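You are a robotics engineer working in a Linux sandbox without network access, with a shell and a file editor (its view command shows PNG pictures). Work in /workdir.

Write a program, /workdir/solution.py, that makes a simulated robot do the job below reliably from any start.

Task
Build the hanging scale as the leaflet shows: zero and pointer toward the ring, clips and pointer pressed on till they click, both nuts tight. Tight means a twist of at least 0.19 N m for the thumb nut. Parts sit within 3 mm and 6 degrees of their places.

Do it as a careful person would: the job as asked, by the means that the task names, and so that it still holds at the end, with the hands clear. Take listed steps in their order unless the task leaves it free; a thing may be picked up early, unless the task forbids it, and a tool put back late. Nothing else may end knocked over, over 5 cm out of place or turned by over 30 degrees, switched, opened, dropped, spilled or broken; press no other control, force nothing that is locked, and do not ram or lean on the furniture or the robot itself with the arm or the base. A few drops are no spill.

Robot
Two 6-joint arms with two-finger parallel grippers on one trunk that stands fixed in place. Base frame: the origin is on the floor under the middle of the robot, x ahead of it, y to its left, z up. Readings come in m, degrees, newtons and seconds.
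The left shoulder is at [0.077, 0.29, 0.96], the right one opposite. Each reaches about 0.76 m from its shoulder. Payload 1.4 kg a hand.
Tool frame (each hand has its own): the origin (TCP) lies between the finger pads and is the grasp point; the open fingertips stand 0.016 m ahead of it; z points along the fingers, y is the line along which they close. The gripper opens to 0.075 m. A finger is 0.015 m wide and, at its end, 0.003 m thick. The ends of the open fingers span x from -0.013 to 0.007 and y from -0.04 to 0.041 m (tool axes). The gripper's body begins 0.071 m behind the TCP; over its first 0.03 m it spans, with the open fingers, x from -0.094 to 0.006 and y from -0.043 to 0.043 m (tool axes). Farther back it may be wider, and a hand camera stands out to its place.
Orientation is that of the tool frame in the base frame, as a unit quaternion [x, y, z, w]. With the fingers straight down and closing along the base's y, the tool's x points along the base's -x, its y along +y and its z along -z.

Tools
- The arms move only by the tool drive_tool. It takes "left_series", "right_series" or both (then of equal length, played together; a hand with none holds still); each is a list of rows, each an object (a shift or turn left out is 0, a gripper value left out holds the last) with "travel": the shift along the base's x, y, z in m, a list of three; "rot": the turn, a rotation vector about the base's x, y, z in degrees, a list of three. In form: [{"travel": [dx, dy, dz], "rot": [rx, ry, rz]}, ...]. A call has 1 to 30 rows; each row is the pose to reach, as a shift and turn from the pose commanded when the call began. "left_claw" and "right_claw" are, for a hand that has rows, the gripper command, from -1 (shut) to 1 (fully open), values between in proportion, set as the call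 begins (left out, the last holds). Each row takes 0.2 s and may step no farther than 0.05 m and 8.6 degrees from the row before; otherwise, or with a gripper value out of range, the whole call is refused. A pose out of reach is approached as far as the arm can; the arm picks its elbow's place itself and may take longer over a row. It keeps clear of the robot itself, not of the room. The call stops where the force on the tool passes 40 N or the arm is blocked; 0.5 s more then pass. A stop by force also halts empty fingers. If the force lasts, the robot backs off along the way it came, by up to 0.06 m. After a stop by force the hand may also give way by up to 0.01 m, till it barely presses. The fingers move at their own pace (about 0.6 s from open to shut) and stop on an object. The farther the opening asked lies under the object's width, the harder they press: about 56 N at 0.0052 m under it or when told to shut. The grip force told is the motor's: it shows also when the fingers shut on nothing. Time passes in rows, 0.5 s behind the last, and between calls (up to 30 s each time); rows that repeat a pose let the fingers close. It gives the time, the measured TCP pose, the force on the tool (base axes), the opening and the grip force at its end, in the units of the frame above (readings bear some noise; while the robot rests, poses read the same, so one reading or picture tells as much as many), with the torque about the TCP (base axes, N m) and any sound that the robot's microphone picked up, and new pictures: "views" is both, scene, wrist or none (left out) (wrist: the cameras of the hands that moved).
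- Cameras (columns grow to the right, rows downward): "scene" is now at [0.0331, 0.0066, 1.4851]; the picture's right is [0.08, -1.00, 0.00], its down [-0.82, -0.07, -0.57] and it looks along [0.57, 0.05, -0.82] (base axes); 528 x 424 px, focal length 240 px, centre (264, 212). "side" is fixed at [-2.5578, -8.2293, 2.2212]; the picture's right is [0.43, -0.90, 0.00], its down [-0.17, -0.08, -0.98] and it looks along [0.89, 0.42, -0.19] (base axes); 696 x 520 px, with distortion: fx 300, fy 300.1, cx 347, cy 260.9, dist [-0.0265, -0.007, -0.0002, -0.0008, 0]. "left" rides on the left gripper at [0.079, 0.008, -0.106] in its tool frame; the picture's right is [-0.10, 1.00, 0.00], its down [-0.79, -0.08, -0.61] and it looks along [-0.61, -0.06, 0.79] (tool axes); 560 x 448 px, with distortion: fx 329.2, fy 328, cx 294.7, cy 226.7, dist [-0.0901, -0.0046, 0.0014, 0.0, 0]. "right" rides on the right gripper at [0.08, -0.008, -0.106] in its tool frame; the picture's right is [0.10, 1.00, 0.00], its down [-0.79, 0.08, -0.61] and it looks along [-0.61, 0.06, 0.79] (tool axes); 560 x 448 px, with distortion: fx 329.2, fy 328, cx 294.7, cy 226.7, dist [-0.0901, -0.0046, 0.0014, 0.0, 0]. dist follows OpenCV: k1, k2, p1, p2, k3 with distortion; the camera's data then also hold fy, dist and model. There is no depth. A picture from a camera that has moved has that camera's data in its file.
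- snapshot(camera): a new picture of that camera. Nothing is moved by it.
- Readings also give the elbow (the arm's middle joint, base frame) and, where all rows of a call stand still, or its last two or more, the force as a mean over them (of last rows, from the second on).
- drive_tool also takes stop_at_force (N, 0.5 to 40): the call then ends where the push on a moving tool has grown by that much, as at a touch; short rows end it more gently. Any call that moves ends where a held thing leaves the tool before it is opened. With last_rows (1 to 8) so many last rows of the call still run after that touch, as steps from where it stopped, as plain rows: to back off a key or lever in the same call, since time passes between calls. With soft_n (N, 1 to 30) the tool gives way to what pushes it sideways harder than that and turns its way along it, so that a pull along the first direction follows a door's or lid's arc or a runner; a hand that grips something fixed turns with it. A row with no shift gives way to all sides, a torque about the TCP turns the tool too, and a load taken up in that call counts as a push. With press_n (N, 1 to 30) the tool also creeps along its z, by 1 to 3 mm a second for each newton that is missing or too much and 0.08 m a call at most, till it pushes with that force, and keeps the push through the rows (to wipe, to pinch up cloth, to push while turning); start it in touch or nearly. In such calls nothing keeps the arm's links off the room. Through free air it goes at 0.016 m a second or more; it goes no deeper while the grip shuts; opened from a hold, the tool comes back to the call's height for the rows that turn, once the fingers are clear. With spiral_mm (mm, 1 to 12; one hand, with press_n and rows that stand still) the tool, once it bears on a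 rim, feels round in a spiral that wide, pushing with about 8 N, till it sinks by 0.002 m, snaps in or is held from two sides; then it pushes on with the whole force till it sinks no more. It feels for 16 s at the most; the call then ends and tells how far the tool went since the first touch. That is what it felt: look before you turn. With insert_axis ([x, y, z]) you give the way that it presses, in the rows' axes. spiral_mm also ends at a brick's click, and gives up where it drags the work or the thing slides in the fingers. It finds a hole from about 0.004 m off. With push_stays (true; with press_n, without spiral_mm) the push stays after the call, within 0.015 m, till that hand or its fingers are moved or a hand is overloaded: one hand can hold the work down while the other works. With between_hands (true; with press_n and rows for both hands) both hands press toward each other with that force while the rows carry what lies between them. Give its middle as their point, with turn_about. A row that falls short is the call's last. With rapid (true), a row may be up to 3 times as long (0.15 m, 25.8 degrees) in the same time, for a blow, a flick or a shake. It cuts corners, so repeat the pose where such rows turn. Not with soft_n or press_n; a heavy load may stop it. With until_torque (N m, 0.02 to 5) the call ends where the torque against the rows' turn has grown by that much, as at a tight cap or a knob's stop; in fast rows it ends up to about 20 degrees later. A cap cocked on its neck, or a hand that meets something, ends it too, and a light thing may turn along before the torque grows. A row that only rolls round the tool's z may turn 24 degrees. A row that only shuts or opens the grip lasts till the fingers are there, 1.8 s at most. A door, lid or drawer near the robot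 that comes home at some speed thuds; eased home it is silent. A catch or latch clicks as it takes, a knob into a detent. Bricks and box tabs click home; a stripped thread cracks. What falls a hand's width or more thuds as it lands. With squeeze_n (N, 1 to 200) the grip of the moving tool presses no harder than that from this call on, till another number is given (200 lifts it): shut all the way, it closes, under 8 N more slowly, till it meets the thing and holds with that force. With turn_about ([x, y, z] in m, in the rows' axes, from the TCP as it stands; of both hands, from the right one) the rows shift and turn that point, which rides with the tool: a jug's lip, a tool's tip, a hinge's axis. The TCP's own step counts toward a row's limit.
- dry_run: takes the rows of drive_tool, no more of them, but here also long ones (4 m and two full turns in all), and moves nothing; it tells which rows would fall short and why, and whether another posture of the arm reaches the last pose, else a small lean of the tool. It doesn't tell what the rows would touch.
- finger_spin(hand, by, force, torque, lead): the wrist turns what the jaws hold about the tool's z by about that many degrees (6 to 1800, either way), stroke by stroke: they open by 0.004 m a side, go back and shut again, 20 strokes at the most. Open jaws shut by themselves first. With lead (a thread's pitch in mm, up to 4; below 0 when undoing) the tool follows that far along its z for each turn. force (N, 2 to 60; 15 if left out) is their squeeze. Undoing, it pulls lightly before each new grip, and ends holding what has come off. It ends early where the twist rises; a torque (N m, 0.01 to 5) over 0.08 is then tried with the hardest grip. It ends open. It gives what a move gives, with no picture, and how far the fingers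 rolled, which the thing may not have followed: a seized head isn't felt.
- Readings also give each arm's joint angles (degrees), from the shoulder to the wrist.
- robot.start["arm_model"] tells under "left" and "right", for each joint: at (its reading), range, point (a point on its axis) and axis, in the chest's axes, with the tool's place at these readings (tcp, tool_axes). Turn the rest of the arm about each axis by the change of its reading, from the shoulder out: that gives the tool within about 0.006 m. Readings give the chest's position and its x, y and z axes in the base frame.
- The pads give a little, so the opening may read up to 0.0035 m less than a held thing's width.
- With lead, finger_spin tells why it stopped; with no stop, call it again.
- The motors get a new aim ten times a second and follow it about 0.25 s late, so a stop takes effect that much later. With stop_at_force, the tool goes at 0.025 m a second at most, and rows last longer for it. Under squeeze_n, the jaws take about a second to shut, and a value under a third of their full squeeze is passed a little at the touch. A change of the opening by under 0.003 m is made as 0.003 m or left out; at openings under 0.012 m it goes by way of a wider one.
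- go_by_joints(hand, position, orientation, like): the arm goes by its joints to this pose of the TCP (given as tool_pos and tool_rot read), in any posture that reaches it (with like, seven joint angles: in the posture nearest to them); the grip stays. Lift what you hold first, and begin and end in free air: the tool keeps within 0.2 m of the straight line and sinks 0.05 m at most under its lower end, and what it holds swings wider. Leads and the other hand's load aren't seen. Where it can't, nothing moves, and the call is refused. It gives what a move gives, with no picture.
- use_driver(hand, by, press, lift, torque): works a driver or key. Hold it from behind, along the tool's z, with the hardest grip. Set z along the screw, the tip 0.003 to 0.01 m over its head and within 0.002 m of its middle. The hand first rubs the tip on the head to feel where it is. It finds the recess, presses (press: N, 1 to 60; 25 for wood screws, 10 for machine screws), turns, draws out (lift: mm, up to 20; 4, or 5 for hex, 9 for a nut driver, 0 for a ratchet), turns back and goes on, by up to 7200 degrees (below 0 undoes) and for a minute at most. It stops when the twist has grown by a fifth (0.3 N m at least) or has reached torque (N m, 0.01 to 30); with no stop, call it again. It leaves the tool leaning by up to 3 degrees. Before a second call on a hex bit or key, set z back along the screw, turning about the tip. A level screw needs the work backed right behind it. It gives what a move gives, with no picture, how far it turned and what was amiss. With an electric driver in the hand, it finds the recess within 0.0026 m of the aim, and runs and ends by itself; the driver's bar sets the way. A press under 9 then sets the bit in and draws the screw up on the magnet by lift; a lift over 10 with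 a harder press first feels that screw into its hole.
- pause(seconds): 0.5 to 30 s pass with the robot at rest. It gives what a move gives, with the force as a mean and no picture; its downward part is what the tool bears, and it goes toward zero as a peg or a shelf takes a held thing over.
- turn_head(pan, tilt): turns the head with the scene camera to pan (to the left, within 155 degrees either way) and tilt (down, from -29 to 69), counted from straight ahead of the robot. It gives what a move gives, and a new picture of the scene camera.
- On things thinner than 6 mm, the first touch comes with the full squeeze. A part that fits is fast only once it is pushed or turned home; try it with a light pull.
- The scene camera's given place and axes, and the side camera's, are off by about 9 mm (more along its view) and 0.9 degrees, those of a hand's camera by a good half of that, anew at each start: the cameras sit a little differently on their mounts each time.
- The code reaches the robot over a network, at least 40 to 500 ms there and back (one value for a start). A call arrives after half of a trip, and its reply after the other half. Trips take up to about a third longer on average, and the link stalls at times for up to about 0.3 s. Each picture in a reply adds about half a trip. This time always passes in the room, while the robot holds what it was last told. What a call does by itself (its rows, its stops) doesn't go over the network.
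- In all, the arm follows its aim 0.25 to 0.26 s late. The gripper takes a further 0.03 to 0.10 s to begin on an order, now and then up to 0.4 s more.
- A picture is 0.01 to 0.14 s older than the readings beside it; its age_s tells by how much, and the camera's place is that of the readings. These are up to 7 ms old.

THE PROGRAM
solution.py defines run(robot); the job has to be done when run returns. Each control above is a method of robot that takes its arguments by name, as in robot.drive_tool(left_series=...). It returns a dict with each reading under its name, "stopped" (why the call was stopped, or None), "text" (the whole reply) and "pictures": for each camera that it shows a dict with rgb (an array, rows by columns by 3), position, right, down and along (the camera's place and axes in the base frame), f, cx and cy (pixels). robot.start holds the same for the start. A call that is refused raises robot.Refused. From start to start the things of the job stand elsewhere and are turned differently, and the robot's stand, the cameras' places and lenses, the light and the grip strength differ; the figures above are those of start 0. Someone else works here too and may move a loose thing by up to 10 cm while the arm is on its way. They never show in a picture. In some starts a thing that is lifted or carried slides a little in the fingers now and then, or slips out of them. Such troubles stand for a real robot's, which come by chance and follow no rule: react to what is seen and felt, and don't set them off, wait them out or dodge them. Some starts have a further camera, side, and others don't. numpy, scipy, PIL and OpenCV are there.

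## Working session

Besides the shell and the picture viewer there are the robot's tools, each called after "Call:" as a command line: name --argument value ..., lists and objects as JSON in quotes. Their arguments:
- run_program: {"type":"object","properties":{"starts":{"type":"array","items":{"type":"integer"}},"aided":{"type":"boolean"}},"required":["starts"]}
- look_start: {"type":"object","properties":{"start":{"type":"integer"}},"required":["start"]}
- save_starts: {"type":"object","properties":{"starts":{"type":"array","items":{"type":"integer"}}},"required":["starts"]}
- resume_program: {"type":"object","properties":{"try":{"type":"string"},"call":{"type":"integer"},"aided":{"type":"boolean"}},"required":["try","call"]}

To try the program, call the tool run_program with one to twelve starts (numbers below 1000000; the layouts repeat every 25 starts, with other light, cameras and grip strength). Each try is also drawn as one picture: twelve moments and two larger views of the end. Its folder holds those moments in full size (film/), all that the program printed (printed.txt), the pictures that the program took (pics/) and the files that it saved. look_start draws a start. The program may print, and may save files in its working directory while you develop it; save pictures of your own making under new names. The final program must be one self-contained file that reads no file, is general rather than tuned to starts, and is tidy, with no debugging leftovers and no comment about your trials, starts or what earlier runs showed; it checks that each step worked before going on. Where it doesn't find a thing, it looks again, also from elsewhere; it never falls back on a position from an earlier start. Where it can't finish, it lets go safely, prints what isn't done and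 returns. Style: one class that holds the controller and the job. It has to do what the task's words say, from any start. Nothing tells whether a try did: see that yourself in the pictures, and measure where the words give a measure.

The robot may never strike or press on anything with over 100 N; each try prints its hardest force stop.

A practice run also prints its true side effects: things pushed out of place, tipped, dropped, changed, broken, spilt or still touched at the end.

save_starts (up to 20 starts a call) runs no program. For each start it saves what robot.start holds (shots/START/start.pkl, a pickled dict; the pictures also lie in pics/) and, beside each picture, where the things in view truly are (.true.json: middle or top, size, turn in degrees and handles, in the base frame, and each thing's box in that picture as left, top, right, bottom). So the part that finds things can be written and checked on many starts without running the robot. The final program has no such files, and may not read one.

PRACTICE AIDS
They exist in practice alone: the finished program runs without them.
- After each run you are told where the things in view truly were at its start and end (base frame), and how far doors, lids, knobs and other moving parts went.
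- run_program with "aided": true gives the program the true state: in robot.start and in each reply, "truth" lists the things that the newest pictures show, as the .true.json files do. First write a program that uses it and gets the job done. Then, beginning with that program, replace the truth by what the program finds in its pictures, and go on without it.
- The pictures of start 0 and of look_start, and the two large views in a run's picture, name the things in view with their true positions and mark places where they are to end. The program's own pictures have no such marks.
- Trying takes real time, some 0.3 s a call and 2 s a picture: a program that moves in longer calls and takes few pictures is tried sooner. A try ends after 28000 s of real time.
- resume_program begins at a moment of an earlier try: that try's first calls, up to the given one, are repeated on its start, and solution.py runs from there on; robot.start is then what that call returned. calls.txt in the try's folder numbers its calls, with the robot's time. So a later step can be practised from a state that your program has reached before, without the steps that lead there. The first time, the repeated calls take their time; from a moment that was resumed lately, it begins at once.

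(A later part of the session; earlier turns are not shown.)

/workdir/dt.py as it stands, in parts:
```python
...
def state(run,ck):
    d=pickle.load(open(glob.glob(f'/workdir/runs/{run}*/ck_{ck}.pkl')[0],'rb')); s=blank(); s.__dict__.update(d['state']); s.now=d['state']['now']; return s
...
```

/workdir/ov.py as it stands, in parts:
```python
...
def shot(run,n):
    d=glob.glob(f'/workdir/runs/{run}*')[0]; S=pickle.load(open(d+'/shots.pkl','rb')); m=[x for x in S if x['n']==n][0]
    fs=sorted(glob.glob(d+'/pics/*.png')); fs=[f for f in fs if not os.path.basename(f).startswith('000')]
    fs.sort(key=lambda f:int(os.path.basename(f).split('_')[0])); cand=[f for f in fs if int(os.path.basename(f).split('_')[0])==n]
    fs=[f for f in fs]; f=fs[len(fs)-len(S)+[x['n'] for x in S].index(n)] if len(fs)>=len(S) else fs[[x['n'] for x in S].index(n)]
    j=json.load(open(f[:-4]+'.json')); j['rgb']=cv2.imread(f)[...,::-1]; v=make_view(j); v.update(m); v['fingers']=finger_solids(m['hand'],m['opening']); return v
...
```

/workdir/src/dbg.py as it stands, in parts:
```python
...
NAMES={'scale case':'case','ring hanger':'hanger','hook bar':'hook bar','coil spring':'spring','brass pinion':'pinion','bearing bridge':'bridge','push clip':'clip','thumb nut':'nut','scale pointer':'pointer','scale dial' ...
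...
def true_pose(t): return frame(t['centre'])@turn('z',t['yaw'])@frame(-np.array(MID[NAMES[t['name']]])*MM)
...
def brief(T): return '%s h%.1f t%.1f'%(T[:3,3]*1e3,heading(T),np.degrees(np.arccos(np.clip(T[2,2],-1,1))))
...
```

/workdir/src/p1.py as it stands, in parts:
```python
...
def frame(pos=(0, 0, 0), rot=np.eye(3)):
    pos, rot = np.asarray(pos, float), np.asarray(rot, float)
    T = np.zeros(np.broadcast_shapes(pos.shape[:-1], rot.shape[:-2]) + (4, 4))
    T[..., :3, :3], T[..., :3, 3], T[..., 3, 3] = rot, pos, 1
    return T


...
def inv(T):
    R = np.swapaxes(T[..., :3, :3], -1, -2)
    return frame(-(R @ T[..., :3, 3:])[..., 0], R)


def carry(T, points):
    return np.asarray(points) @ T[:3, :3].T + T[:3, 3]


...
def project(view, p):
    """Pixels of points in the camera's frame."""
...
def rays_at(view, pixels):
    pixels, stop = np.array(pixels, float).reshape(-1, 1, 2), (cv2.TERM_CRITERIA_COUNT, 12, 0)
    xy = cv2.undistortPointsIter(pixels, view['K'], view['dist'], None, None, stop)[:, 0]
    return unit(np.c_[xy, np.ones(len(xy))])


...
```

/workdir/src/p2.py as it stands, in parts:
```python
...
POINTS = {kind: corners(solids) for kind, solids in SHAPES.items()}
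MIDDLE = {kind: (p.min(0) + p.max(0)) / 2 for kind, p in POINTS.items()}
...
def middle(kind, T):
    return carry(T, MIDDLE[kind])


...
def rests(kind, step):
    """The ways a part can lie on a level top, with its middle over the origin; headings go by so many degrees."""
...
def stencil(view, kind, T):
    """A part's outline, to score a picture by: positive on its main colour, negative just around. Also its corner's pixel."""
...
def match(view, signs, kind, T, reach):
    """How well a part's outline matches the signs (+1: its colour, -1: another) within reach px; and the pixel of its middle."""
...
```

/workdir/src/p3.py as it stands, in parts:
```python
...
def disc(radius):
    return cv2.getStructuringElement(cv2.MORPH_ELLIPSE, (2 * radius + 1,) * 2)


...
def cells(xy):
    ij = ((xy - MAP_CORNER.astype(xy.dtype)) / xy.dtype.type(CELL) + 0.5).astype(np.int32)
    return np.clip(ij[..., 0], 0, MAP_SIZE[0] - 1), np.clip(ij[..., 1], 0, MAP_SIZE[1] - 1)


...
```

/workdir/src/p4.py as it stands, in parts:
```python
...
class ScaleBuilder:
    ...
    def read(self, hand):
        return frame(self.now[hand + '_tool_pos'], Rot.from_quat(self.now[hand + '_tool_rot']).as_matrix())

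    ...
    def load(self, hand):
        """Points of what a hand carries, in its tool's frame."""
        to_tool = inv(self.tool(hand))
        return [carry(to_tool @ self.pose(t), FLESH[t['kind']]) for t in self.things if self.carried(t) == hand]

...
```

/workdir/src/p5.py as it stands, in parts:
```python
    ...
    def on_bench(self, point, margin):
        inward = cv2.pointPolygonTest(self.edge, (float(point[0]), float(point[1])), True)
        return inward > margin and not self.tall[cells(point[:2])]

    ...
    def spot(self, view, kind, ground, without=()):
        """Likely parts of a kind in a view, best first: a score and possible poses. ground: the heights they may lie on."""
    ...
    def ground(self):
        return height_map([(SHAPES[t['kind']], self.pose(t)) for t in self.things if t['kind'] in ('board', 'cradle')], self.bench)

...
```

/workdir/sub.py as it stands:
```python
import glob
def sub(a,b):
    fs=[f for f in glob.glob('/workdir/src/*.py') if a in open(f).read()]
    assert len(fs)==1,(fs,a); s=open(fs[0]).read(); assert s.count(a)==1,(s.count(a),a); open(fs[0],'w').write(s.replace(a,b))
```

```bash
cd /workdir && cat src/p7.py src/p8.py src/dbg.py exp/rest.py build.py
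```

```text
    # ------------------------------------------------------------ taking, putting and drawing things

    def grip(self, hand, opening):
        self.drive(hand, [self.tool(hand)] * 2, opening)

    def lift(self, hand, height):
        self.settle(hand, raised(self.tool(hand), height), 2 * MM, 2)

    def lower(self, hand, goal, beyond):
        """Goes slowly down to a pose and tries to go beyond, so as to bear lightly on what it meets. Gives the height left."""
        end = raised(goal, -beyond)
        self.drive(hand, self.within_reach(hand, np.array([*self.straight(self.tool(hand), end, 0.004), end])))
        return self.tool(hand)[2, 3] - goal[2, 3]

    def press(self, hand, force, depth, **options):
        """Lets the tool creep straight down, through about that depth of free air, till it bears with a force."""
        self.drive(hand, [self.tool(hand)] * min(5 + int(depth / 0.0016), 30), press_n=force, insert_axis=[0, 0, -1], **options)

    def seek(self, thing):
        """Takes a close look at a loose part, and searches for it if it is no longer there."""
        kind = thing['kind']
        if kind == 'case':
            return self.seek_case()
        self.forget(thing)
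        self.glance(middle(kind, thing['T']), 0.19 + 0.4 * np.ptp(POINTS[kind], axis=0).max())
        self.find(kind)
        thing.update(self.things[-1])
        self.things[-1], self.views = thing, []

    def seek_case(self):
        """Looks for the case about where it was, from above, and then from elsewhere."""
        case, ground = self.case, self.ground()
        for distance in (0.3, 0.36, 0.4, 0.33):
            view = self.glance(middle('case', case['T']), distance)
            guesses = [T for _, poses in self.spot(view, 'case', ground, [case])[:1] for T in poses[0] @ turn('z', [0, 180])] if view else []
            guesses = [case['T']] * bool(view) + [T for T in guesses if T[:3, 0] @ case['T'][:3, 0] > 0]
            fits = [self.see(view, case, (12, 12, 6, 8), 40, T @ turn('z', spin)) for T in guesses for spin in (0, 7, -7)]
            found = max(fits, key=lambda found: found['share'], default=dict(share=0))
            if found['share'] > 0.5:
                case['T'], self.views = found['T'], []
                return
        raise RuntimeError('the case is lost from sight')

    def spy(self, hand, thing, errors, search):
        """Corrects the pose of a thing on the bench by a picture from where the hand is. Tells whether it showed."""
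        if thing['kind'] in ROUND:
            thing['T'], errors = self.resting(thing), (errors[0], 0.3, 0.3, errors[3])
        found = self.see(self.look(hand), thing, errors, search)
        if found['share'] > 0.5:
            poses = alike(thing['kind'], found['T'])
            thing['T'] = poses[length(gap(poses, thing['T'])[:, 3:]).argmin()]
        return found['share'] > 0.5

    def reckon(self, thing, height):
        """Takes a held thing to be at this height, on the same line of sight from the hand's camera."""
        T, tool = self.pose(thing), self.tool(thing['hand'])
        sight = T[:3, 3] - (tool @ self.mount[thing['hand']])[:3, 3]
        thing['hold'] = inv(tool) @ frame(sight * (height - T[2, 3]) / min(sight[2], -0.03)) @ T

    def check_hold(self, thing, view, play=1.5 * MM):
        """Corrects how a thing sits in the fingers by a view. Tells whether it is still there."""
        hand, T = thing['hand'], self.pose(thing)
        lean = 1 if thing['kind'] in ('dial', 'cover') else 0.05
        found = self.see(view, thing, (0.3, 0.3, lean, 0.5))
        if found['share'] < 0.95 * thing['share']:
            found = max(found, self.see(view, thing, (2, 1.5, lean, 2), 8), key=lambda f: f['share'] + 0.06 * (f is found))
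        if found['share'] < 0.8 * thing['share'] and thing['kind'] != 'clip':
            pivot = self.tool(hand) @ frame(TIP - 3 * MM * UP)
            turns = np.vstack([turn('y', [0, 6, -6, 15, -15]), turn('z', [5, -5])])
            tries = [self.see(view, thing, (3, 3, 5, 4), 16, guess) for guess in pivot @ turns @ inv(pivot) @ T]
            found = max([found] + tries, key=lambda f: f['share'] + 0.1 * (f is found))
        if found['share'] > 0.35:
            thing.update(hold=inv(self.tool(hand)) @ found['T'], share=max(found['share'], 0.6))
            shift = found['T'][:3, 3] - T[:3, 3]
            if length(np.cross(shift, unit(T[:3, 3] - self.camera(view)[:3, 3]))) < play:
                self.reckon(thing, T[2, 3])
        return found['share'] > 0.35 and self.opening(hand) > 0.7 * MM

    def take(self, thing, hand, grasp):
        """Picks a thing up. Tells whether it is in the hand; if not, its place has been looked at anew."""
        kind = thing['kind']
        G, width, misses = self.grasps[kind]['tool'][grasp], self.grasps[kind]['width'][grasp], thing.get('misses', 0)
        self.make_way(hand)
        self.travel(hand, raised(thing['T'] @ G, 0.035), width + SPARE)
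        if not self.spy(hand, thing, (8, 6, 8, 6) if kind == 'bridge' else (8, 2, 1, 5), 30):
            self.seek(thing)
            return False
        if np.isinf(self.handling(kind, self.resting(thing)[None], self.terrain([thing]))[0, HANDS.index(hand), grasp]):
            return False
        self.settle(hand, raised(thing['T'] @ G, 0.016), MM, 2)
        self.spy(hand, thing, (2, 1.5, 1, 2), 8)
        self.settle(hand, raised(thing['T'] @ G, 0.014), MM, 2)
        left = self.lower(hand, thing['T'] @ G, (1 if kind in ROUND + ('case', 'bridge') else 4) * MM)
        if left < 3.5 * MM:
            self.grip(hand, 0)
            if -4.5 * MM < self.opening(hand) - width < 2 * MM:
                tips = carry(self.tool(hand), gripper_points(width))[:, 2].min() - carry(thing['T'], POINTS[kind])[:, 2].min()
                thing.update(hand=hand, hold=inv(self.tool(hand)) @ raised(thing['T'], min(tips, 0)), share=1.0)
                self.lift(hand, 0.03)
                if self.check_hold(thing, self.look(hand), 4 * MM):
                    return True
                self.lower(hand, thing['T'] @ G, 0)
                thing.update(hand=None)
        self.grip(hand, width + SPARE)
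        self.lift(hand, 0.04)
        self.seek(thing)
        similar = length(gap(self.grasps[kind]['tool'], G) * (1, 1, 1, 0.02, 0.02, 0.02)) < 0.007
        thing['misses'] = misses + 2.0 * similar
        return False

    def ease(self, hand, left, beyond):
        """Takes back most of the push that lower() left."""
        self.slide_to(hand, raised(self.tool(hand), np.clip(left + beyond - 1.5 * MM, 0, 0.012)))

    def let_go(self, thing):
        """Opens the fingers as far as there is room, and draws them off upward."""
        hand, tool = thing['hand'], self.tool(thing['hand'])
        thing.update(T=self.pose(thing), hand=None)
        H, widths = cv2.dilate(self.terrain(), disc(1)), self.opening(hand) + np.array([18, 14, 11, 8]) * MM
        width = next((w for w in widths if clearance(H, raised(tool, 3 * MM)[None], gripper_points(w))[0] > 0), widths[-1])
        self.grip(hand, max(width, 13 * MM))
        self.drive(hand, self.within_reach(hand, self.straight(self.tool(hand), raised(self.tool(hand), 0.032), 0.006)))

    def put(self, thing, grasp, goal):
        """Puts what a hand holds down on the bench."""
        hand, kind = thing['hand'], thing['kind']
        tool = goal @ self.grasps[kind]['tool'][grasp]
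        hover = (0.035 if kind == 'case' else 0.015) + max(self.bench - carry(tool @ thing['hold'], POINTS[kind])[:, 2].min(), 0)
        self.travel(hand, raised(tool, hover))
        if self.check_hold(thing, self.look(hand)):
            held = tool @ thing['hold']
            x = gap(held, goal) * (1 if kind in ROUND else (1, 1, 0, 0, 0, 1))
            tool = self.within_reach(hand, frame(held[:3, 3]) @ twist(x) @ frame(-held[:3, 3]) @ tool)
        self.settle(hand, raised(tool, hover - 0.005), 1.5 * MM)
        left = self.lower(hand, tool, 4 * MM)
        self.ease(hand, left, 4 * MM)
        if kind == 'case':
            self.settle(hand, raised(tool, max(left, 0)), 1.5 * MM, 3)
        self.let_go(thing)
        thing.update(T=goal, misses=0)
        if not self.spy(hand, thing, (6, 2, 1, 5), 20):
            self.seek(thing)

    def draw_near(self, thing):
        """Draws a part that can't be gripped where it lies to a better place, under a fingertip."""
        kind, H = thing['kind'], self.terrain([thing])
        ways = list(self.drags(thing))
        if not ways:
            raise RuntimeError(f'the {kind} is out of reach')
        hand, first, last, after, _ = min(ways, key=lambda way: way[4] + min(
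            self.handling(kind, alike(kind, way[3])[::3], H).min(), 50 * self.reaches(middle(kind, way[3])[:2]).min()))
        before = thing['T']
        self.make_way(hand)
        self.travel(hand, raised(first, 0.025), 0)
        if self.spy(hand, thing, (8, 2, 1, 5), 30):
            shift = frame(middle(kind, thing['T']) - middle(kind, before))
            self.settle(hand, self.within_reach(hand, raised(shift @ first, 0.008)), MM, 2)
            self.drive(hand, [self.tool(hand)] * 8, press_n=5, insert_axis=[0, 0, -1])
            start = self.tool(hand)
            self.drive(hand, self.straight(start, frame(last[:3, 3] - first[:3, 3]) @ start, 0.008), press_n=5, insert_axis=[0, 0, -1])
            self.lift(hand, 0.03)
            thing['T'] = after
        self.seek(thing)

    def fetch(self, thing, final, direct=True):
        """Gets a thing into a hand, in a grasp whose final cost is low, and gives that grasp. Not direct: puts it aside."""
        for _ in range(8):
            cost, hand, grasp, pose, goal = self.route(thing, final, direct)
            if np.isinf(cost):
                self.draw_near(thing)
                continue
            thing['T'] = pose
            if self.take(thing, hand, grasp):
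                if goal is not None:
                    self.put(thing, grasp, goal)
                if goal is None or not direct:
                    return grasp
        raise RuntimeError(f"the {thing['kind']} could not be picked up")

    def move_case(self, steps):
        """Clears a place on the bench where the arms can do these steps, and stands the case there."""
        self.site = self.work_spot(steps)
        while way := [thing for thing in self.loose() if self.in_the_way(thing, self.site[None])[0]]:
            self.fetch(way[0], np.minimum(self.seating(way[0]['kind'], 0, self.site[None])[0].min(0), 20), False)
        for _ in range(4):
            grasp = self.fetch(self.case, self.handling('case', self.site[None], self.terrain([self.case]))[0])
            self.put(self.case, grasp, self.site)
            x = gap(self.case['T'], self.site)
            if length(x[:2]) < 0.008 and length(x[3:5]) < 1.5 * DEG and abs(x[5]) < 5 * DEG:
                break
        else:
            raise RuntimeError('the case could not be stood in its place')
        self.mark_case(0)
        for hand in HANDS:
            self.measure_arm(hand, 3)
        self.site = self.case['T']

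    # ------------------------------------------------------------ fitting the parts

    def check_case(self, view):
        found = self.see(view, self.case, (3, 2, 0.5, 2), 8)
        if found['share'] < 0.55:
            found = max(found, self.see(view, self.case, (6, 3, 1, 4), 25), key=lambda found: found['share'])
        if found['share'] > 0.35:
            self.case['T'] = found['T']
        return found['share'] > 0.35

    def offset(self, thing, seat):
        """How a held part lies off its seat, by a picture that shows both."""
        view = self.look(thing['hand'])
        if not self.check_hold(thing, view):
            raise Mishap(f"the {thing['kind']} has slipped")
        if not self.check_case(view):
            raise Mishap('the case has moved')
        return gap(self.case['T'] @ seat, self.pose(thing))

    def aim(self, thing, seat, height, close):
        """Brings a held part to a height over its seat."""
        hand, size = thing['hand'], np.abs(POINTS[thing['kind']][:, :2]).max()
        for _ in range(5):
            x = np.r_[height * UP, 0, 0, 0] - self.offset(thing, seat)
            straight = length(x[3:5]) < 1.2 * DEG and abs(x[5]) * size < 1.5 * close
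            if straight and length(x[:2]) < close and abs(x[2]) < 2 * MM:
                break
            goal = frame(x[:3]) @ self.tool(hand) if straight else raised(self.case['T'] @ seat, height) @ inv(thing['hold'])
            self.settle(hand, goal, 0.7 * close, 3)

    def insert(self, thing, seat):
        """Lowers a held part onto its seat. Where it bears on a pin's top instead, it is aimed anew or felt into place."""
        hand, kind = thing['hand'], thing['kind']
        gates = np.array(GATES[kind]) * MM - seat[2, 3]
        top, gate = max(gates[0] + 0.01, 0.054 - seat[2, 3], 0.05 * (kind == 'bridge')), gates[0]
        self.travel(hand, raised(self.case['T'] @ seat, top) @ inv(thing['hold']))
        self.aim(thing, seat, top, 1.5 * MM)
        for attempt in range(6):
            self.settle(hand, raised(self.case['T'] @ seat, gate + 4 * MM) @ inv(thing['hold']), MM, 2)
            self.aim(thing, seat, gate + 4 * MM, 0.6 * MM)
            self.press(hand, 4, gate + 4 * MM)
            x = self.offset(thing, seat)
            if attempt % 2 and x[2] > 0.5 * gates[-1] and length(x[:2]) < 4 * MM:
                self.press(hand, 7, 0, spiral_mm=3)
                x = self.offset(thing, seat)
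            if length(x[:2]) > 4 * MM:
                gate = gates[0]
            elif x[2] < 0.5 * gates[-1]:
                return
            else:
                gate = gates[np.abs(gates - x[2]).argmin()]
                self.reckon(thing, self.pose(thing)[2, 3] + np.clip(gate - x[2], -3 * MM, 3 * MM))
            self.lift(hand, gate + 4 * MM - x[2])
        raise Mishap(f'the {kind} does not go on')

    def snap(self, thing):
        """Presses a part home till it is heard to click."""
        for force in (14, 22, 30, 30):
            if 'snap' in self.heard or 'click' in self.heard:
                break
            self.press(thing['hand'], force, 0.01)
        self.press(thing['hand'], 3, 0.005)
        if 'snap' not in self.heard and 'click' not in self.heard:
            raise Mishap(f"the {thing['kind']} does not click")

    def seat_of(self, kind, index):
        """Where a part is to go in the case. A spring goes by the pins of the two bars as they truly lie."""
        seat = SEATS[kind][index]
        if kind == 'spring':
            a, b = [carry(self.all(bar)[0]['seat'], (seat[0, 3], 0, 0)) for bar in ('hook bar', 'hanger')]
            seat = frame((*(a + b)[:2] / 2, seat[2, 3])) @ turn('z', np.degrees(np.arctan2(a[0] - b[0], b[1] - a[1])))
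        return seat

    def fit_part(self, kind, index):
        final = self.seating(kind, index, self.case['T'][None])[0]
        thing = min((t for t in self.loose() if t['kind'] == kind), key=lambda t: self.route(t, final.min(0))[0])
        grasp = self.fetch(thing, final.min(0))
        hand = thing['hand']
        seat = alike(kind, self.seat_of(kind, index))[final[:, HANDS.index(hand), grasp].argmin()]
        self.checkpoint('holding ' + kind)
        self.heard = ''
        self.insert(thing, seat)
        if kind in ('clip', 'pointer'):
            self.snap(thing)
        self.let_go(thing)
        view = self.look(hand)
        self.check_case(view)
        found = self.see(view, thing, (1.5, 0.3, 0.05, 2), 6, self.case['T'] @ seat)
        thing['seat'] = inv(self.case['T']) @ found['T']
        log('SEATED', kind, round(found['share'], 2), mmdeg(gap(seat, thing['seat'])), 'true', self.rel(kind, seat))

import pickle, time, traceback, os
np.set_printoptions(precision=1, suppress=True, linewidth=220)
LOG = open('log.txt', 'w')
def log(*a): print(*a, file=LOG, flush=True)
NAMES={'scale case':'case','ring hanger':'hanger','hook bar':'hook bar','coil spring':'spring','brass pinion':'pinion','bearing bridge':'bridge','push clip':'clip','thumb nut':'nut','scale pointer':'pointer','scale dial':'dial','glazed cover':'cover'}
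MID={'case':(0,0,33),'hanger':(0,40.5,8),'hook bar':(0,-11.5,8.5),'spring':(0,0,6.5),'pinion':(0,0,30),'bridge':(0,0,3),'clip':(0,0,6),'nut':(0,0,16.5),'pointer':(0,21,6),'dial':(0,0,5.5),'cover':(0,0,15)}
def true_pose(t): return frame(t['centre'])@turn('z',t['yaw'])@frame(-np.array(MID[NAMES[t['name']]])*MM)
def mmdeg(x): return x*np.r_[[1e3]*3,[1/DEG]*3]
def brief(T): return '%s h%.1f t%.1f'%(T[:3,3]*1e3,heading(T),np.degrees(np.arccos(np.clip(T[2,2],-1,1))))
class Counter:
    def __init__(c,robot,n): c.robot,c.n,c.start,c.last=robot,n,robot.start,None
    def __getattr__(c,name):
        def f(**k):
            c.n+=1; c.last=getattr(c.robot,name)(**k); return c.last
        return f
class Dev(ScaleBuilder):
    tag=''; verbose=False; keep=True
    def __init__(s,robot,resume=None):
        s.shots=[]; s.t0=time.process_time()
        if resume:
            d=pickle.load(open(resume,'rb')); s.__dict__.update(d['state']); s.robot=Counter(robot,d['n'])
            if 'v2' not in d['state']:
                s.bench+=.0011; s.case['T']=raised(s.case['T'],.0011)
                for t in s.things:
                    if t['seat'] is not None: t['seat']=raised(t['seat'],-.0011)
            s.v2=1; s.heard=''
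            s.grasps,s.seats,s.views={kind: make_grasps(kind) for kind in PINCHES},{},[]
        else: super().__init__(Counter(robot,0)); s.v2=1
    def checkpoint(s,name):
        if not s.keep: return
        st={k:v for k,v in s.__dict__.items() if k not in('robot','grasps','seats','views','shots','t0','verbose','keep','route','fetch')}
        st['now']={k:v for k,v in s.now.items() if k!='pictures'}; st['counts']={k:v.astype(np.float32) for k,v in st['counts'].items()}
        pickle.dump(dict(state=st,n=s.robot.n),open('ck_%d.pkl'%s.robot.n,'wb')); log('CHECKPOINT',name,s.robot.n,'t=%.0f'%s.now['clock'])
    def look(s,hand):
        v=super().look(hand); v['n']=s.robot.n; tr=s.robot.last.get('truth')
        s.shots.append(dict(n=v['n'],hand=hand,opening=hand and s.opening(hand),truth=tr,tag=s.tag,camera=s.camera(v),mount=hand and s.mount[hand],reading=v.get('reading'),
                            poses=[(t['kind'],s.pose(t),t['hand'],t['seat'] is not None) for t in s.things],fits=[]))
        return v
    def see(s,view,thing,*a,**k):
        f=super().see(view,thing,*a,**k)
        if 'T' in thing:
            log('  see #%d'%view['n'],(view['hand'] or 'h')[0],thing['kind'],round(f['share'],2),f['count'],mmdeg(gap(s.pose(thing),f['T'])))
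            if s.shots and s.shots[-1]['n']==view['n']: s.shots[-1]['fits'].append((thing['kind'],f['T'],f['share']))
        return f
    def call(s,name,**k):
        r=super().call(name,**k)
        if r['stopped']: log('  STOP',s.robot.n,name,r['stopped'])
        if s.verbose or name!='drive_tool' or any(x in k for x in('press_n','stop_at_force','until_torque')):
            h=k.get('hand') or ('left' if 'left_series' in k else 'right')
            log('  call',s.robot.n,name,{a:b for a,b in k.items() if 'series' not in a and a!='insert_axis'},h[0],s.tool(h)[:3,3]*1e3,'F',np.array(r[h+'_ft_force']),'w %.1f'%(1e3*s.opening(h)),r[h+'_finger_force'],s.extra(r))
        elif s.extra(r): log('  note',s.robot.n,s.extra(r))
        return r
    def extra(s,r):
        keys=('stops so far','mean force','joints allow','clock','_tool_','_ft_force','_wrist_torque','_grip_width','_finger_force','_joint angles','_elbow','chest ','head pan')
        return ' | '.join(l for l in r['text'].split('\n') if l.strip() and not any(k in l.split(':')[0] for k in keys))[:400]
    def rel(s,kind,seat=None):
        tr=[t for t in (s.shots[-1]['truth'] or []) if t['name'] in NAMES]
        c=[true_pose(t) for t in tr if NAMES[t['name']]=='case']; p=[true_pose(t) for t in tr if NAMES[t['name']]==kind]
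        if not c or not p: return 'n/a'
        seat=SEATS[kind][0] if seat is None else seat
        x=min((mmdeg(gap(seat,inv(c[0])@T)) for T in p),key=lambda x:length(x[:3]))
        if kind in TWO_WAYS: x[5]=(x[5]+90)%180-90
        x[5]*=kind not in ROUND; return np.r_[x[[0,1,2,5]],min([t for t in tr if NAMES[t['name']]==kind],key=lambda t:length((inv(c[0])@true_pose(t))[:3,3]-seat[:3,3]))['tilt']]
    def add(s,kind,T):
        if T is not None: log('add',kind,brief(T@frame(MIDDLE[kind])),'#%d'%s.robot.n)
        return super().add(kind,T)
    def face_case(s,v): r=super().face_case(v); log('votes',r)
    def save(s): pickle.dump(s.shots,open('shots.pkl','wb'))
    def mem(s): import resource; return resource.getrusage(0).ru_maxrss//1024
def run(robot):
    s=Dev(robot,RESUME)
    try: experiment(s)
    except Exception as e: log(traceback.format_exc()); print('ERR',repr(e)[:200])
    print(len(s.shots),'views, clock',round(s.now['clock']),'calls',s.robot.n,'cpu',round(time.process_time()-s.t0),'MB',s.mem()); s.save()
def traced(name,show):
    def f(s,*a,**k):
        log('>',name,*show(s,*a,**k),'[call %d]'%s.robot.n); s.tag=name; t=time.process_time()
        r=getattr(ScaleBuilder,name)(s,*a,**k)
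        if name=='route': log('<route %.1f'%r[0],r[1],r[2],'tilt %.0f'%slant(r[3]@s.grasps[a[0]['kind']]['tool'][r[2]],UP),'from',brief(r[3]),'to',None if r[4] is None else brief(r[4]),'cpu %.1f'%(time.process_time()-t))
        elif name=='work_spot': log('<spot',brief(r))
        elif name=='lower': log('<left %.1f'%(r*1e3),'Fz',s.now[a[0]+'_ft_force'][2])
        elif name=='grip': log('<w %.1f'%(1e3*s.opening(a[0])))
        elif name in('take','fit_part','insert'): log('<',name,r)
        return r
    setattr(Dev,name,f)
for n in('seek','take','put','draw_near','route'): traced(n,lambda s,t,*a,**k:(t['kind'],))
for n in('work_spot','move_case'): traced(n,lambda s,*a,**k:())
def quiet(name,show):
    def f(s,*a,**k):
        r=getattr(ScaleBuilder,name)(s,*a,**k); log('  '+name,show(s,r,*a)); return r
    setattr(Dev,name,f)
quiet('lower',lambda s,r,h,*a:'left %.1f Fz %.1f'%(r*1e3,s.now[h+'_ft_force'][2]))
quiet('grip',lambda s,r,h,*a:'w %.1f'%(1e3*s.opening(h)))
for n in('fit_part',): traced(n,lambda s,*a,**k:a)
for n in('insert',): traced(n,lambda s,t,*a,**k:(t['kind'],))
quiet('offset',lambda s,r,t,seat:'#%d %s true %s'%(s.robot.n,mmdeg(r*1)@np.kron(np.eye(2),s.case['T'][:3,:3]),s.rel(t['kind'],seat)))
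def _settle(s,hand,goal,*a,**k):
    n=s.robot.n; ScaleBuilder.settle(s,hand,goal,*a,**k)
    if s.tag=='insert' and s.loud: log('  settle',s.robot.n-n,mmdeg(gap(goal,s.tool(hand)))[:3]@s.case['T'][:3,:3])
Dev.settle=_settle; Dev.loud=False
def experiment(s):
    done=[t['kind'] for t in s.things if t['seat'] is not None and t['kind'] in SEATS]
    held=[t for t in s.things if t['hand']]
    if held:
        t=held[0]; t.setdefault('share',.85); fetch=s.fetch
        def once(thing,final,direct=True):
            s.fetch=fetch; del s.fetch
            return length(gap(s.grasps[t['kind']]['tool'],inv(t['hold']))*(1,1,1,.03,.03,.03)).argmin()
        s.fetch=once; route=s.route
        def r(thing,*a,**k):
            if thing is t and t['hand']: return (-1,)
            return route(thing,*a,**k)
        s.route=r
    for k,i in ORDER[len(done):STOP]:
        s.fit_part(k,i); s.__dict__.pop('route',None); s.checkpoint(k)
STOP=11
import sys,glob,os
# build.py [experiment file [run_folder:call]] -> solution.py
os.chdir('/workdir')
parts=sorted(glob.glob('src/p*.py'))+(['src/dbg.py',sys.argv[1]] if sys.argv[1:] else ['src/end.py'])
text=''.join(open(f).read() for f in parts)
if sys.argv[1:]:
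    ck=None
    if sys.argv[2:]:
        run,n=sys.argv[2].split(':'); ck=glob.glob(f'/workdir/runs/{run}*/ck_{n}.pkl'); assert len(ck)==1,ck; ck=ck[0]; print(ck)
    text+='\nRESUME=%r\n'%ck
compile(text,'solution.py','exec'); open('solution.py','w').write(text)
```

```bash
cd /workdir && cat lg.py dt.py ed.py ov.py off.py sub.py | head -120; ls runs/028_start0 | head -30; python lg.py 028 715 | tail -40 | cut -c1-220
```

```text
# lg.py RUN [from-regex [to-regex]] [-v]: compact log. Without -v: no 'see' lines. With -v: best 'see' per shot and kind
import sys,glob,re
v='-v' in sys.argv; a=[x for x in sys.argv[1:] if x[0]!='-']
for d in sorted(glob.glob(f'/workdir/runs/{a[0]}*')):
    L=open(d+'/log.txt').read().split('\n'); print('==',d.split('/')[-1])
    if len(a)>1:
        i=[n for n,l in enumerate(L) if re.search(a[1],l)]; L=L[i[0]:] if i else []
    if len(a)>2:
        i=[n for n,l in enumerate(L) if n and re.search(a[2],l)]; L=L[:i[0]+1] if i else L
    out=[]
    for l in L:
        if l.startswith('> route') or l.startswith('< fit_part') or l.startswith('    ') or l.startswith('  File') and 'in f' in l[-5:]: continue
        l=re.sub(r' +',' ',l).replace('[ ','[').replace('. ',' ').replace('.]',']')
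        m=re.match(r' see (#\d+) \w (.*?) ([01]\.\d+) ',l)
        if m:
            if not v: continue
            p=re.match(r' see (#\d+) \w (.*?) ([01]\.\d+) ',out[-1]) if out else None
            if p and p.groups()[:2]==m.groups()[:2]:
                if float(m[3])>float(p[3]): out[-1]=l+'*'
                continue
        if out and l.startswith('<route') and l[:30] in [o[:30] for o in out[-2:]]: continue
        if l.startswith(' offset') and '-a' not in sys.argv and out and out[-1].startswith(' offset') and not (len(out)>1 and out[-2].startswith(' call')): out.pop()
        out.append(l)
    t=''
    for l in out: t+=(';' if l.startswith(' ') and not v or l.startswith('< ') else '\n')+l[:260]
    print(t.replace('drive_tool ','').replace('{\'press_n\': ','{'))
# dt.py RUN ck kind shots..: run spot/confirm on stored shots
import sys
exec(open('/workdir/ov.py').read().split("if __name__")[0])
def state(run,ck):
    d=pickle.load(open(glob.glob(f'/workdir/runs/{run}*/ck_{ck}.pkl')[0],'rb')); s=blank(); s.__dict__.update(d['state']); s.now=d['state']['now']; return s
if __name__=='__main__':
  run,ck,kind=sys.argv[1:4]; s=state(run,ck); ims=[]
  for n in map(int,sys.argv[4:]):
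    v=shot(run,n); s.things=[dict(kind=k,T=P,hand=None,seat=None) for k,P,h,se in v['poses'] if k!=kind]; s.camera=lambda v:v['camera']; g=s.ground()
    tr=[true_pose(t) for t in v['truth'] or [] if NAMES.get(t['name'])==kind]; out=[]; items=[]
    for score,poses in s.spot(v,kind,g)[:2]:
        f=s.confirm(v,dict(kind=kind),poses,g); x=min((mmdeg(gap(T,f['T'])) for T in tr),key=length,default=np.zeros(6)); x[5]=(x[5]+90)%180-90
        out.append('%.2f/%.2f %s'%(score,f['share'],x)); items.append((kind,f['T']))
    print(n,out); im=draw(s,v,items,size=400,centre=(280,224),half=280); 
    sg=cv2.resize(np.uint8(127+127*s.signs(v,MATERIALS[SHAPES[kind][0]['material']],())),(140,112))[::-1,::-1]; im[:112,:140]=sg[...,None]; ims.append(im)
  sheet(ims,min(4,len(ims)))
# ed.py RUN cols size n:kind[:half] ... -> v/a.png : found (green) / missed (red) edges of the best fit
import sys
src=open('/workdir/ov.py').read().split("if __name__")[0]; exec(src)
run,cols,size=sys.argv[1],int(sys.argv[2]),int(sys.argv[3]); ims=[]
for a in sys.argv[4:]:
    a=a.split(':'); v=shot(run,int(a[0])); kind=a[1]; Ci=inv(v['camera']); best={}
    for k,T,sh in v['fits']:
        if k not in best or sh>best[k][1]+.08: best[k]=(T,sh)
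    T=Ci@best[kind][0]
    me=min([i for i,p in enumerate(v['poses']) if p[0]==kind],key=lambda i:length(v['poses'][i][1][:3,3]-best[kind][0][:3,3]))
    others=[(v['fingers'],inv(v['mount']))]+[(SHAPES[k],Ci@(best[k][0] if k=='case' and k in best else P)) for i,(k,P,h,se) in enumerate(v['poses']) if i!=me]
    e=edges(v,SHAPES[kind],T,others,2.); across,off,st=find_edges(v,e,T,2); uv=project(v,carry(T,e['P']))
    c=(uv.max(0)+uv.min(0))/2; half=int(a[2]) if len(a)>2 else int(np.ptp(uv,axis=0).max()/2+12); x0,y0=int(c[0])-half,int(c[1])-half
    im=(255*(v['rgb'][...,::-1]/255.)**(1/1.5)).astype(np.uint8); im=cv2.copyMakeBorder(im,400,400,400,400,0)[y0+400:y0+400+2*half,x0+400:x0+400+2*half]
    im=cv2.resize(im,(size,size),interpolation=cv2.INTER_CUBIC); sc=size/(2*half)
    for u,n,o,g in zip(uv,across,off,st):
        p=(u-(x0,y0)+.5)*sc-.5; q=p+n*o*sc
        col=(0,255,0) if g>.025 and abs(o)<1 else (0,255,255) if g>.025 else (0,0,255)
        cv2.circle(im,tuple(np.int32(p.round())),1,col,-1)
        if col==(0,255,255): cv2.line(im,tuple(np.int32(p.round())),tuple(np.int32(q.round())),col)
    im=im[::-1,::-1].copy(); cv2.putText(im,a[0],(4,14),0,.5,(0,255,255)); ims.append(im)
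sheet(ims,cols)
# ov.py RUN cols size n[:kind[:half]] ...  -> v/a.png : pictures of a run with the fitted (yellow) and other (magenta..) outlines
import sys
exec(open('/workdir/off.py').read())
def shot(run,n):
    d=glob.glob(f'/workdir/runs/{run}*')[0]; S=pickle.load(open(d+'/shots.pkl','rb')); m=[x for x in S if x['n']==n][0]
    fs=sorted(glob.glob(d+'/pics/*.png')); fs=[f for f in fs if not os.path.basename(f).startswith('000')]
    fs.sort(key=lambda f:int(os.path.basename(f).split('_')[0])); cand=[f for f in fs if int(os.path.basename(f).split('_')[0])==n]
    fs=[f for f in fs]; f=fs[len(fs)-len(S)+[x['n'] for x in S].index(n)] if len(fs)>=len(S) else fs[[x['n'] for x in S].index(n)]
    j=json.load(open(f[:-4]+'.json')); j['rgb']=cv2.imread(f)[...,::-1]; v=make_view(j); v.update(m); v['fingers']=finger_solids(m['hand'],m['opening']); return v
if __name__=='__main__':
    run,cols,size=sys.argv[1],int(sys.argv[2]),int(sys.argv[3]); ims=[]
    for a in sys.argv[4:]:
        a=a.split(':'); v=shot(run,int(a[0])); s=blank(); s.mount={v['hand']:v['mount']}
        best={}
        for k,T,sh in v['fits']:
            if sh>=best.get(k,(0,0))[1]-1e-9: best[k]=(T,sh)
        items=[(k,T) for k,(T,sh) in best.items()]
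        if len(a)>1 and a[1]: items=[i for i in items if i[0]==a[1]]+[i for i in items if i[0]!=a[1]] if a[1]!='-' else []
        if 'case' in best and items:
            C=[T for k,T,h,se in v['poses'] if k=='case'][0]; items+=[(k,best['case'][0]@inv(C)@T) for k,T,h,se in v['poses'] if se]
        if len(a)>2: im=draw(s,v,items,size=size,centre=(float(a[3]),float(a[4])) if len(a)>3 else project(v,carry(inv(v['mount']),TIP)),half=int(a[2]),gamma=1.6)
        else: im=draw(s,v,items,size=size,centre=(280,224),half=280,gamma=1.6)
        cv2.putText(im,a[0],(4,14),0,.5,(0,255,255)); ims.append(im)
    sheet(ims,cols)
import os,glob,json,sys
_cwd=os.getcwd()
exec(''.join(open(f).read() for f in sorted(glob.glob('/workdir/src/p*.py')))+open('/workdir/src/dbg.py').read().replace("open('log.txt', 'w')","sys.stdout"))
def unpack(v):
    v=dict(v); rgb=cv2.imdecode(v['rgb'],-1); R=v['read']
    w=make_view(dict(f=v['K'][0,0],fy=v['K'][1,1],cx=v['K'][0,2],cy=v['K'][1,2],dist=v['dist'],rgb=rgb,position=R[:3,3],right=R[:3,0],down=R[:3,1],along=R[:3,2]))
    return dict(v,**w,fingers=v['hand'] and finger_solids(v['hand'],v['opening']))
_G={}
def blank(cls=None):
    s=object.__new__(cls or ScaleBuilder)
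    if not _G: _G.update({k:make_grasps(k) for k in PINCHES})
    s.grasps=_G; s.seats={}; s.views=[]; s.edge=np.float32(CHART[[0,0,-1,-1],[0,-1,-1,0]]); s.tall=np.zeros(MAP_SIZE,bool); s.top,s.unseen=np.ones((2,*CHART.shape[:2]),bool); s.counts={m:np.zeros(CHART.shape[:2]) for m in('bench','wood','paper')}; return s
def survey(run,views=True):
    d=pickle.load(open(f'/workdir/runs/{run}/survey.pkl','rb')); s=blank(); s.__dict__.update(d['state'])
    if 'given_root' not in d['state']:
        s.given_root=dict(s.root)
        if s.sightings: s.calibrate(); s.calibrate()
    if views: s.views=[dict(unpack(v),n=i) for i,v in enumerate(d['views'])]
    return s
def truth(start):
    out=[]
    for f in glob.glob(f'/workdir/shots/{start%25}/pics/*.true.json')+glob.glob(f'/workdir/extra/{start%25}.json'):
        d=json.load(open(f))
        for t in d['things'] if isinstance(d,dict) else d:
            if not any(u['name']==t['name'] and u['centre']==t['centre'] for u in out): out.append(t)
    return out
def draw(s,v,items,scale=1,gamma=1.4,centre=None,half=None,size=None):
    """items: (kind or solids, world pose)"""
    im=(255*(v['rgb'][...,::-1]/255.)**(1/gamma)).astype(np.uint8); Ci=inv(v['camera'] if 'camera' in v else s.camera(v)); pts=[]
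    items=[(SHAPES[k] if isinstance(k,str) else k,Ci@T) for k,T in items]
    for k,(solids,T) in enumerate(items):
        e=edges(v,solids,T,[it for j,it in enumerate(items) if j!=k]+[(v['fingers'],inv(s.mount[v['hand']]))],2.)
calls.txt
ck_448.pkl
ck_468.pkl
ck_479.pkl
ck_505.pkl
ck_536.pkl
ck_558.pkl
ck_568.pkl
ck_582.pkl
ck_731.pkl
film
film.png
log.txt
pics
printed.txt
shots.pkl
solution.py
== 028_start0
```

```bash
cd /workdir && python - <<'E'
import pickle
S=pickle.load(open('runs/028_start0/shots.pkl','rb'))
print([(x['n'],x['hand'][0],x['tag']) for x in S if x['n']>580])
E
python lg.py 028 "CHECKPOINT pointer" | tail -25 | cut -c1-400
```

```text
[(582, 'r', 'insert'), (585, 'l', 'take'), (587, 'l', 'draw_near'), (594, 'l', 'seek'), (596, 'l', 'draw_near'), (603, 'l', 'seek'), (605, 'l', 'seek'), (608, 'r', 'seek'), (610, 'r', 'seek'), (612, 'r', 'seek'), (614, 'r', 'seek'), (616, 'r', 'seek'), (619, 'l', 'seek'), (621, 'l', 'seek'), (624, 'r', 'seek'), (627, 'l', 'seek'), (629, 'l', 'seek'), (632, 'r', 'seek'), (634, 'r', 'seek'), (637, 'l', 'seek'), (640, 'r', 'seek'), (642, 'r', 'seek'), (645, 'l', 'seek'), (647, 'l', 'seek'), (649, 'l', 'seek'), (651, 'l', 'seek'), (653, 'l', 'seek'), (655, 'l', 'seek'), (657, 'l', 'seek'), (660, 'r', 'seek'), (663, 'r', 'seek'), (666, 'l', 'take'), (669, 'l', 'draw_near'), (671, 'l', 'seek'), (673, 'l', 'seek'), (675, 'l', 'seek'), (678, 'r', 'seek'), (681, 'l', 'seek'), (684, 'r', 'seek'), (687, 'l', 'seek'), (690, 'r', 'seek'), (693, 'l', 'seek'), (695, 'l', 'seek'), (698, 'r', 'seek'), (700, 'r', 'seek'), (702, 'r', 'seek'), (705, 'l', 'seek'), (708, 'r', 'seek'), (711, 'l', 'seek'), (713, 'l', 'seek'), (715, 'l', 'seek'), (718, 'r', 'seek'), (721, 'l', 'seek'), (723, 'l', 'take'), (725, 'l', 'take'), (731, 'l', 'take'),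 (733, 'l', 'insert')]
> fit_part cover 0 [call 582]
<route 10.6 left 3 tilt 22 from [716.3 448.4 741.2] h42.9 t0.3 to [618.2 396.2 740.7] h60.0 t0.0 cpu 0.2
> take cover [call 582];< take False
<route inf left 0 tilt 0 from [722 459.5 742.4] h45.5 t0.2 to None cpu 0.0
> draw_near cover [call 585]; call 589 {5} l [661.4 484.5 780.7] F [-1.9 0.1 6.2] w 0.0 43.4 ; call 590 {5} l [576.8 456.3 775.1] F [6.7 0.4 7.3] w 0.0 42.5 
> seek cover [call 592]
add cover [650.6 461.5 752.5] h82.3 t0.3 #594
<route inf left 0 tilt 0 from [650.5 461.5 741.2] h82.3 t0.3 to None cpu 0.0
> draw_near cover [call 594]; call 598 {5} l [598.8 418.5 783.3] F [-1.9 -0.7 7.4] w 0.0 43.1 ; call 599 {5} l [571.7 411.7 781.3] F [7.1 1.6 7 ] w 0.0 42.8 
> seek cover [call 601]
add cover [619.8 452.1 754.8] h82.6 t0.8 #663
<route 2.6 left 5 tilt 14 from [619.7 452 742.1] h82.6 t0.8 to None cpu 0.0
> take cover [call 663];< take False
<route inf left 0 tilt 2 from [630.2 455.7 744.1] h83.1 t1.6 to None cpu 0.0
> draw_near cover [call 666]
> seek cover [call 669]
add cover [624.6 447.7 753.3] h77.5 t0.3 #721
<route 1.6 left 5 tilt 15 from [624.6 447.7 741.3] h77.5 t0.3 to None cpu 0.0
> take cover [call 721]; lower left -1.5 Fz 4.2; grip w 23.8;< take True
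CHECKPOINT holding cover 731 t=1552
> insert cover [call 731]
Traceback (most recent call last):; File "solution.py", line 1721, in run; File "solution.py", line 1764, in experiment; File "solution.py", line 1640, in fit_part; File "solution.py", line 1595, in insert; File "solution.py", line 1582, in aim; File "solution.py", line 1575, in offset
<run_path>.Mishap: the case has moved
```

```bash
cd /workdir && python ov.py 028 3 420 603:- 605:- 666 723 731 733
```

```text
(no output)
```

View /workdir/v/a.png

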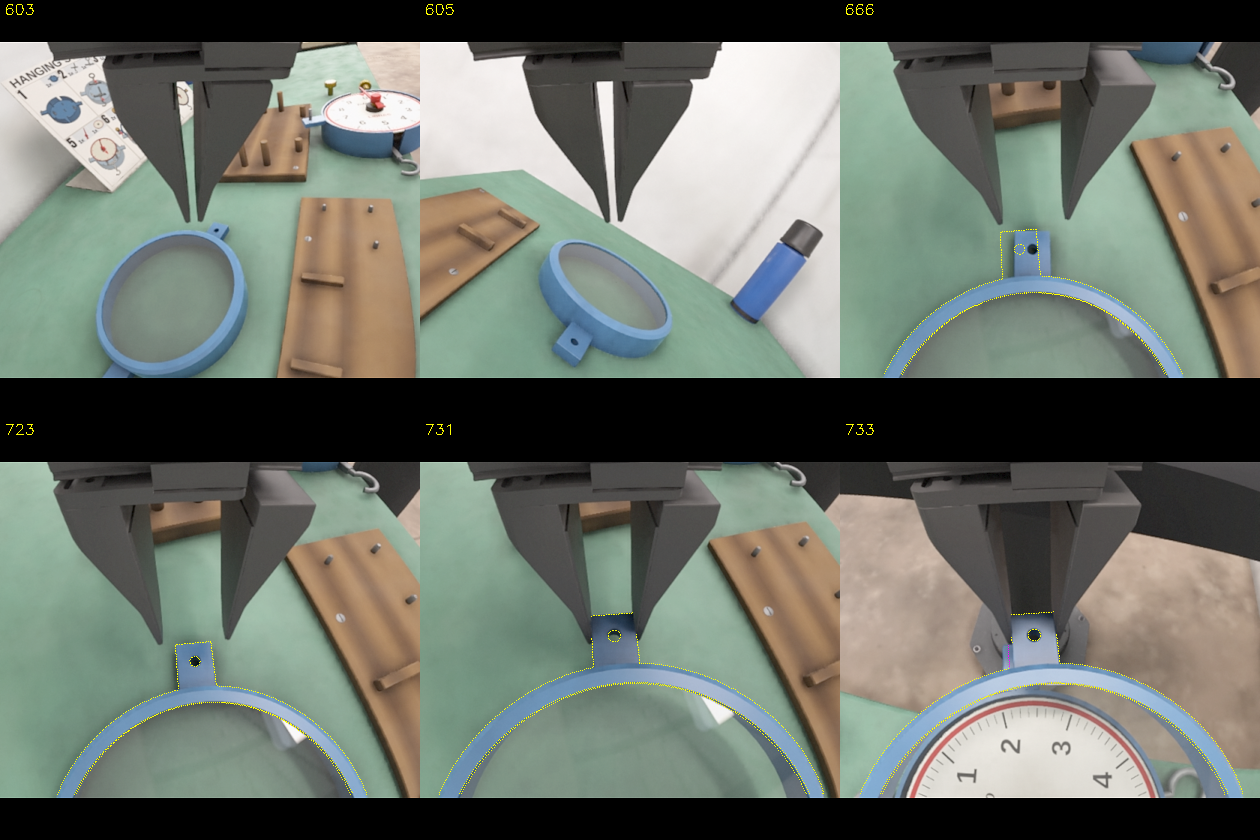

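```bash
cd /workdir && cat > t1.py <<'E'
exec(open('/workdir/dt.py').read().split("if __name__=='__main__':\n  run")[0])
s=state('028',582); kind='cover'
for n in (603,605,671,673):
    v=shot('028',n); s.things=[dict(kind=k,T=P,hand=None,seat=None) for k,P,h,se in v['poses'] if k!=kind]; s.camera=lambda v:v['camera']; g=s.ground()
    tr=[true_pose(t) for t in v['truth'] or [] if NAMES.get(t['name'])==kind]
    signs=s.signs(v,'blue',()); Ci=inv(v['camera'])
    blobs = cv2.morphologyEx((signs > 0).astype(np.uint8), cv2.MORPH_OPEN, disc(1))
    _, _, boxes, centres = cv2.connectedComponentsWithStats(blobs)
    print(n,brief(tr[0]),'bench',s.bench,[ (b[2:],c.round()) for b,c in zip(boxes[1:],centres[1:]) if b[4]>30], 'true mid px',project(v,carry(Ci@tr[0],MIDDLE[kind])), match(v,signs,kind,Ci@tr[0],30), (stencil(v,kind,Ci@tr[0])[0]>0).sum(), s.on_bench(tr[0][:3,3],0))
    print([(round(sc,2),brief(p[0])) for sc,p in s.spot(v,kind,g)])
E
python t1.py
```

```text
603 [626. 448. 740.] h78.0 t0.0 bench 0.7407383537257116 [(array([  203,   207, 10008], dtype=int32), array([318.,  75.])), (array([ 46,  31, 956], dtype=int32), array([475., 357.]))] true mid px [333.  114.1] (0.785788357257843, array([333. , 112.1])) 11070 True
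[(0.59, '[630.  447.2 740.7] h75.0 t0.0')]
605 [626. 448. 740.] h78.0 t0.0 bench 0.7407383537257116 [(array([  179,   170, 11088], dtype=int32), array([329.,  80.])), (array([  97,  104, 4623], dtype=int32), array([ 94., 129.]))] true mid px [307.1 117.1] (0.9411724805831909, array([308.1, 118.1])) 11034 True
[]
671 [626. 448. 740.] h78.0 t0.0 bench 0.7407383537257116 [(array([  230,   208, 11568], dtype=int32), array([290.,  78.]))] true mid px [295.2 122.6] (0.92055743932724, array([296.2, 121.6])) 11221 True
[(0.53, '[631.8 448.4 740.7] h67.5 t0.0')]
673 [626. 448. 740.] h78.0 t0.0 bench 0.7407383537257116 [(array([ 162,   93, 4766], dtype=int32), array([169., 292.])), (array([  86,  112, 4506], dtype=int32), array([442., 361.]))] true mid px [185.4 315.5] (0.694734513759613, array([183.4, 314.5])) 5695 True
[(0.62, '[627.  447.6 740.7] h75.0 t0.0')]
```

```bash
cd /workdir && cat >> t1.py <<'E'
    C=v['camera']; poses=rests(kind,7.5)
    def laid(i,pixel,floor):
            ray = C[:3, :3] @ rays_at(v, pixel)[0]
            point = C[:3, 3] + ray * (floor + middle(kind, poses[i])[2] - C[2, 3]) / min(ray[2], -0.05)
            return frame((*point[:2], floor)) @ poses[i]
    px=centres[1]; T=laid(10,px,s.bench); print('  laid',brief(T),'support',np.percentile(g[cells(carry(T,(POINTS[kind]+MIDDLE[kind])/2)[:,:2])],70), (stencil(v,kind,Ci@T)[0]>0).sum())
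    for k in range(4):
        sc,px=match(v,signs,kind,Ci@laid(10,px,s.bench),[60,26,13,13][k]); print('   ',round(sc,2),px,brief(laid(10,px,s.bench)))
E
python t1.py | grep '^ '
```

```text
  laid [598.2 476.3 740.7] h75.0 t0.0 support 0.74073833 12790
    0.42 [344.9 129.2] [643.8 436.9 740.7] h75.0 t0.0
    0.4 [326.9 104.2] [616.  455.5 740.7] h75.0 t0.0
    0.59 [336.9 116.2] [630.  447.2 740.7] h75.0 t0.0
    0.7 [332.9 112.2] [624.6 449.9 740.7] h75.0 t0.0
  laid [612.3 379.1 740.7] h75.0 t0.0 support 0.74073833 20219
    0.42 [275. 140.] [663.8 539.2 740.7] h75.0 t0.0
    0.07 [249. 148.] [711.6 620.3 740.7] h75.0 t0.0
    0.1 [262. 150.] [687.1 597.6 740.7] h75.0 t0.0
    0.09 [262. 152.] [687.7 605.3 740.7] h75.0 t0.0
  laid [598.3 476.7 740.7] h75.0 t0.0 support 0.74073833 13020
    0.39 [307.9 137.6] [645.1 442.  740.7] h75.0 t0.0
    0.44 [290.9 112.6] [616.7 453.8 740.7] h75.0 t0.0
    0.65 [291.9 120.6] [621.9 448.4 740.7] h75.0 t0.0
    0.79 [295.9 122.6] [626.1 448.5 740.7] h75.0 t0.0
  laid [571.6 471.2 740.7] h75.0 t0.0 support 0.74073833 7364
    0.5 [190.7 325.4] [650.3 436.  740.7] h75.0 t0.0
    0.52 [178.7 312.4] [612.9 449.  740.7] h75.0 t0.0
    0.62 [185.7 316.4] [627.  447.6 740.7] h75.0 t0.0
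    0.69 [183.7 313.4] [619.4 451.  740.7] h75.0 t0.0
```

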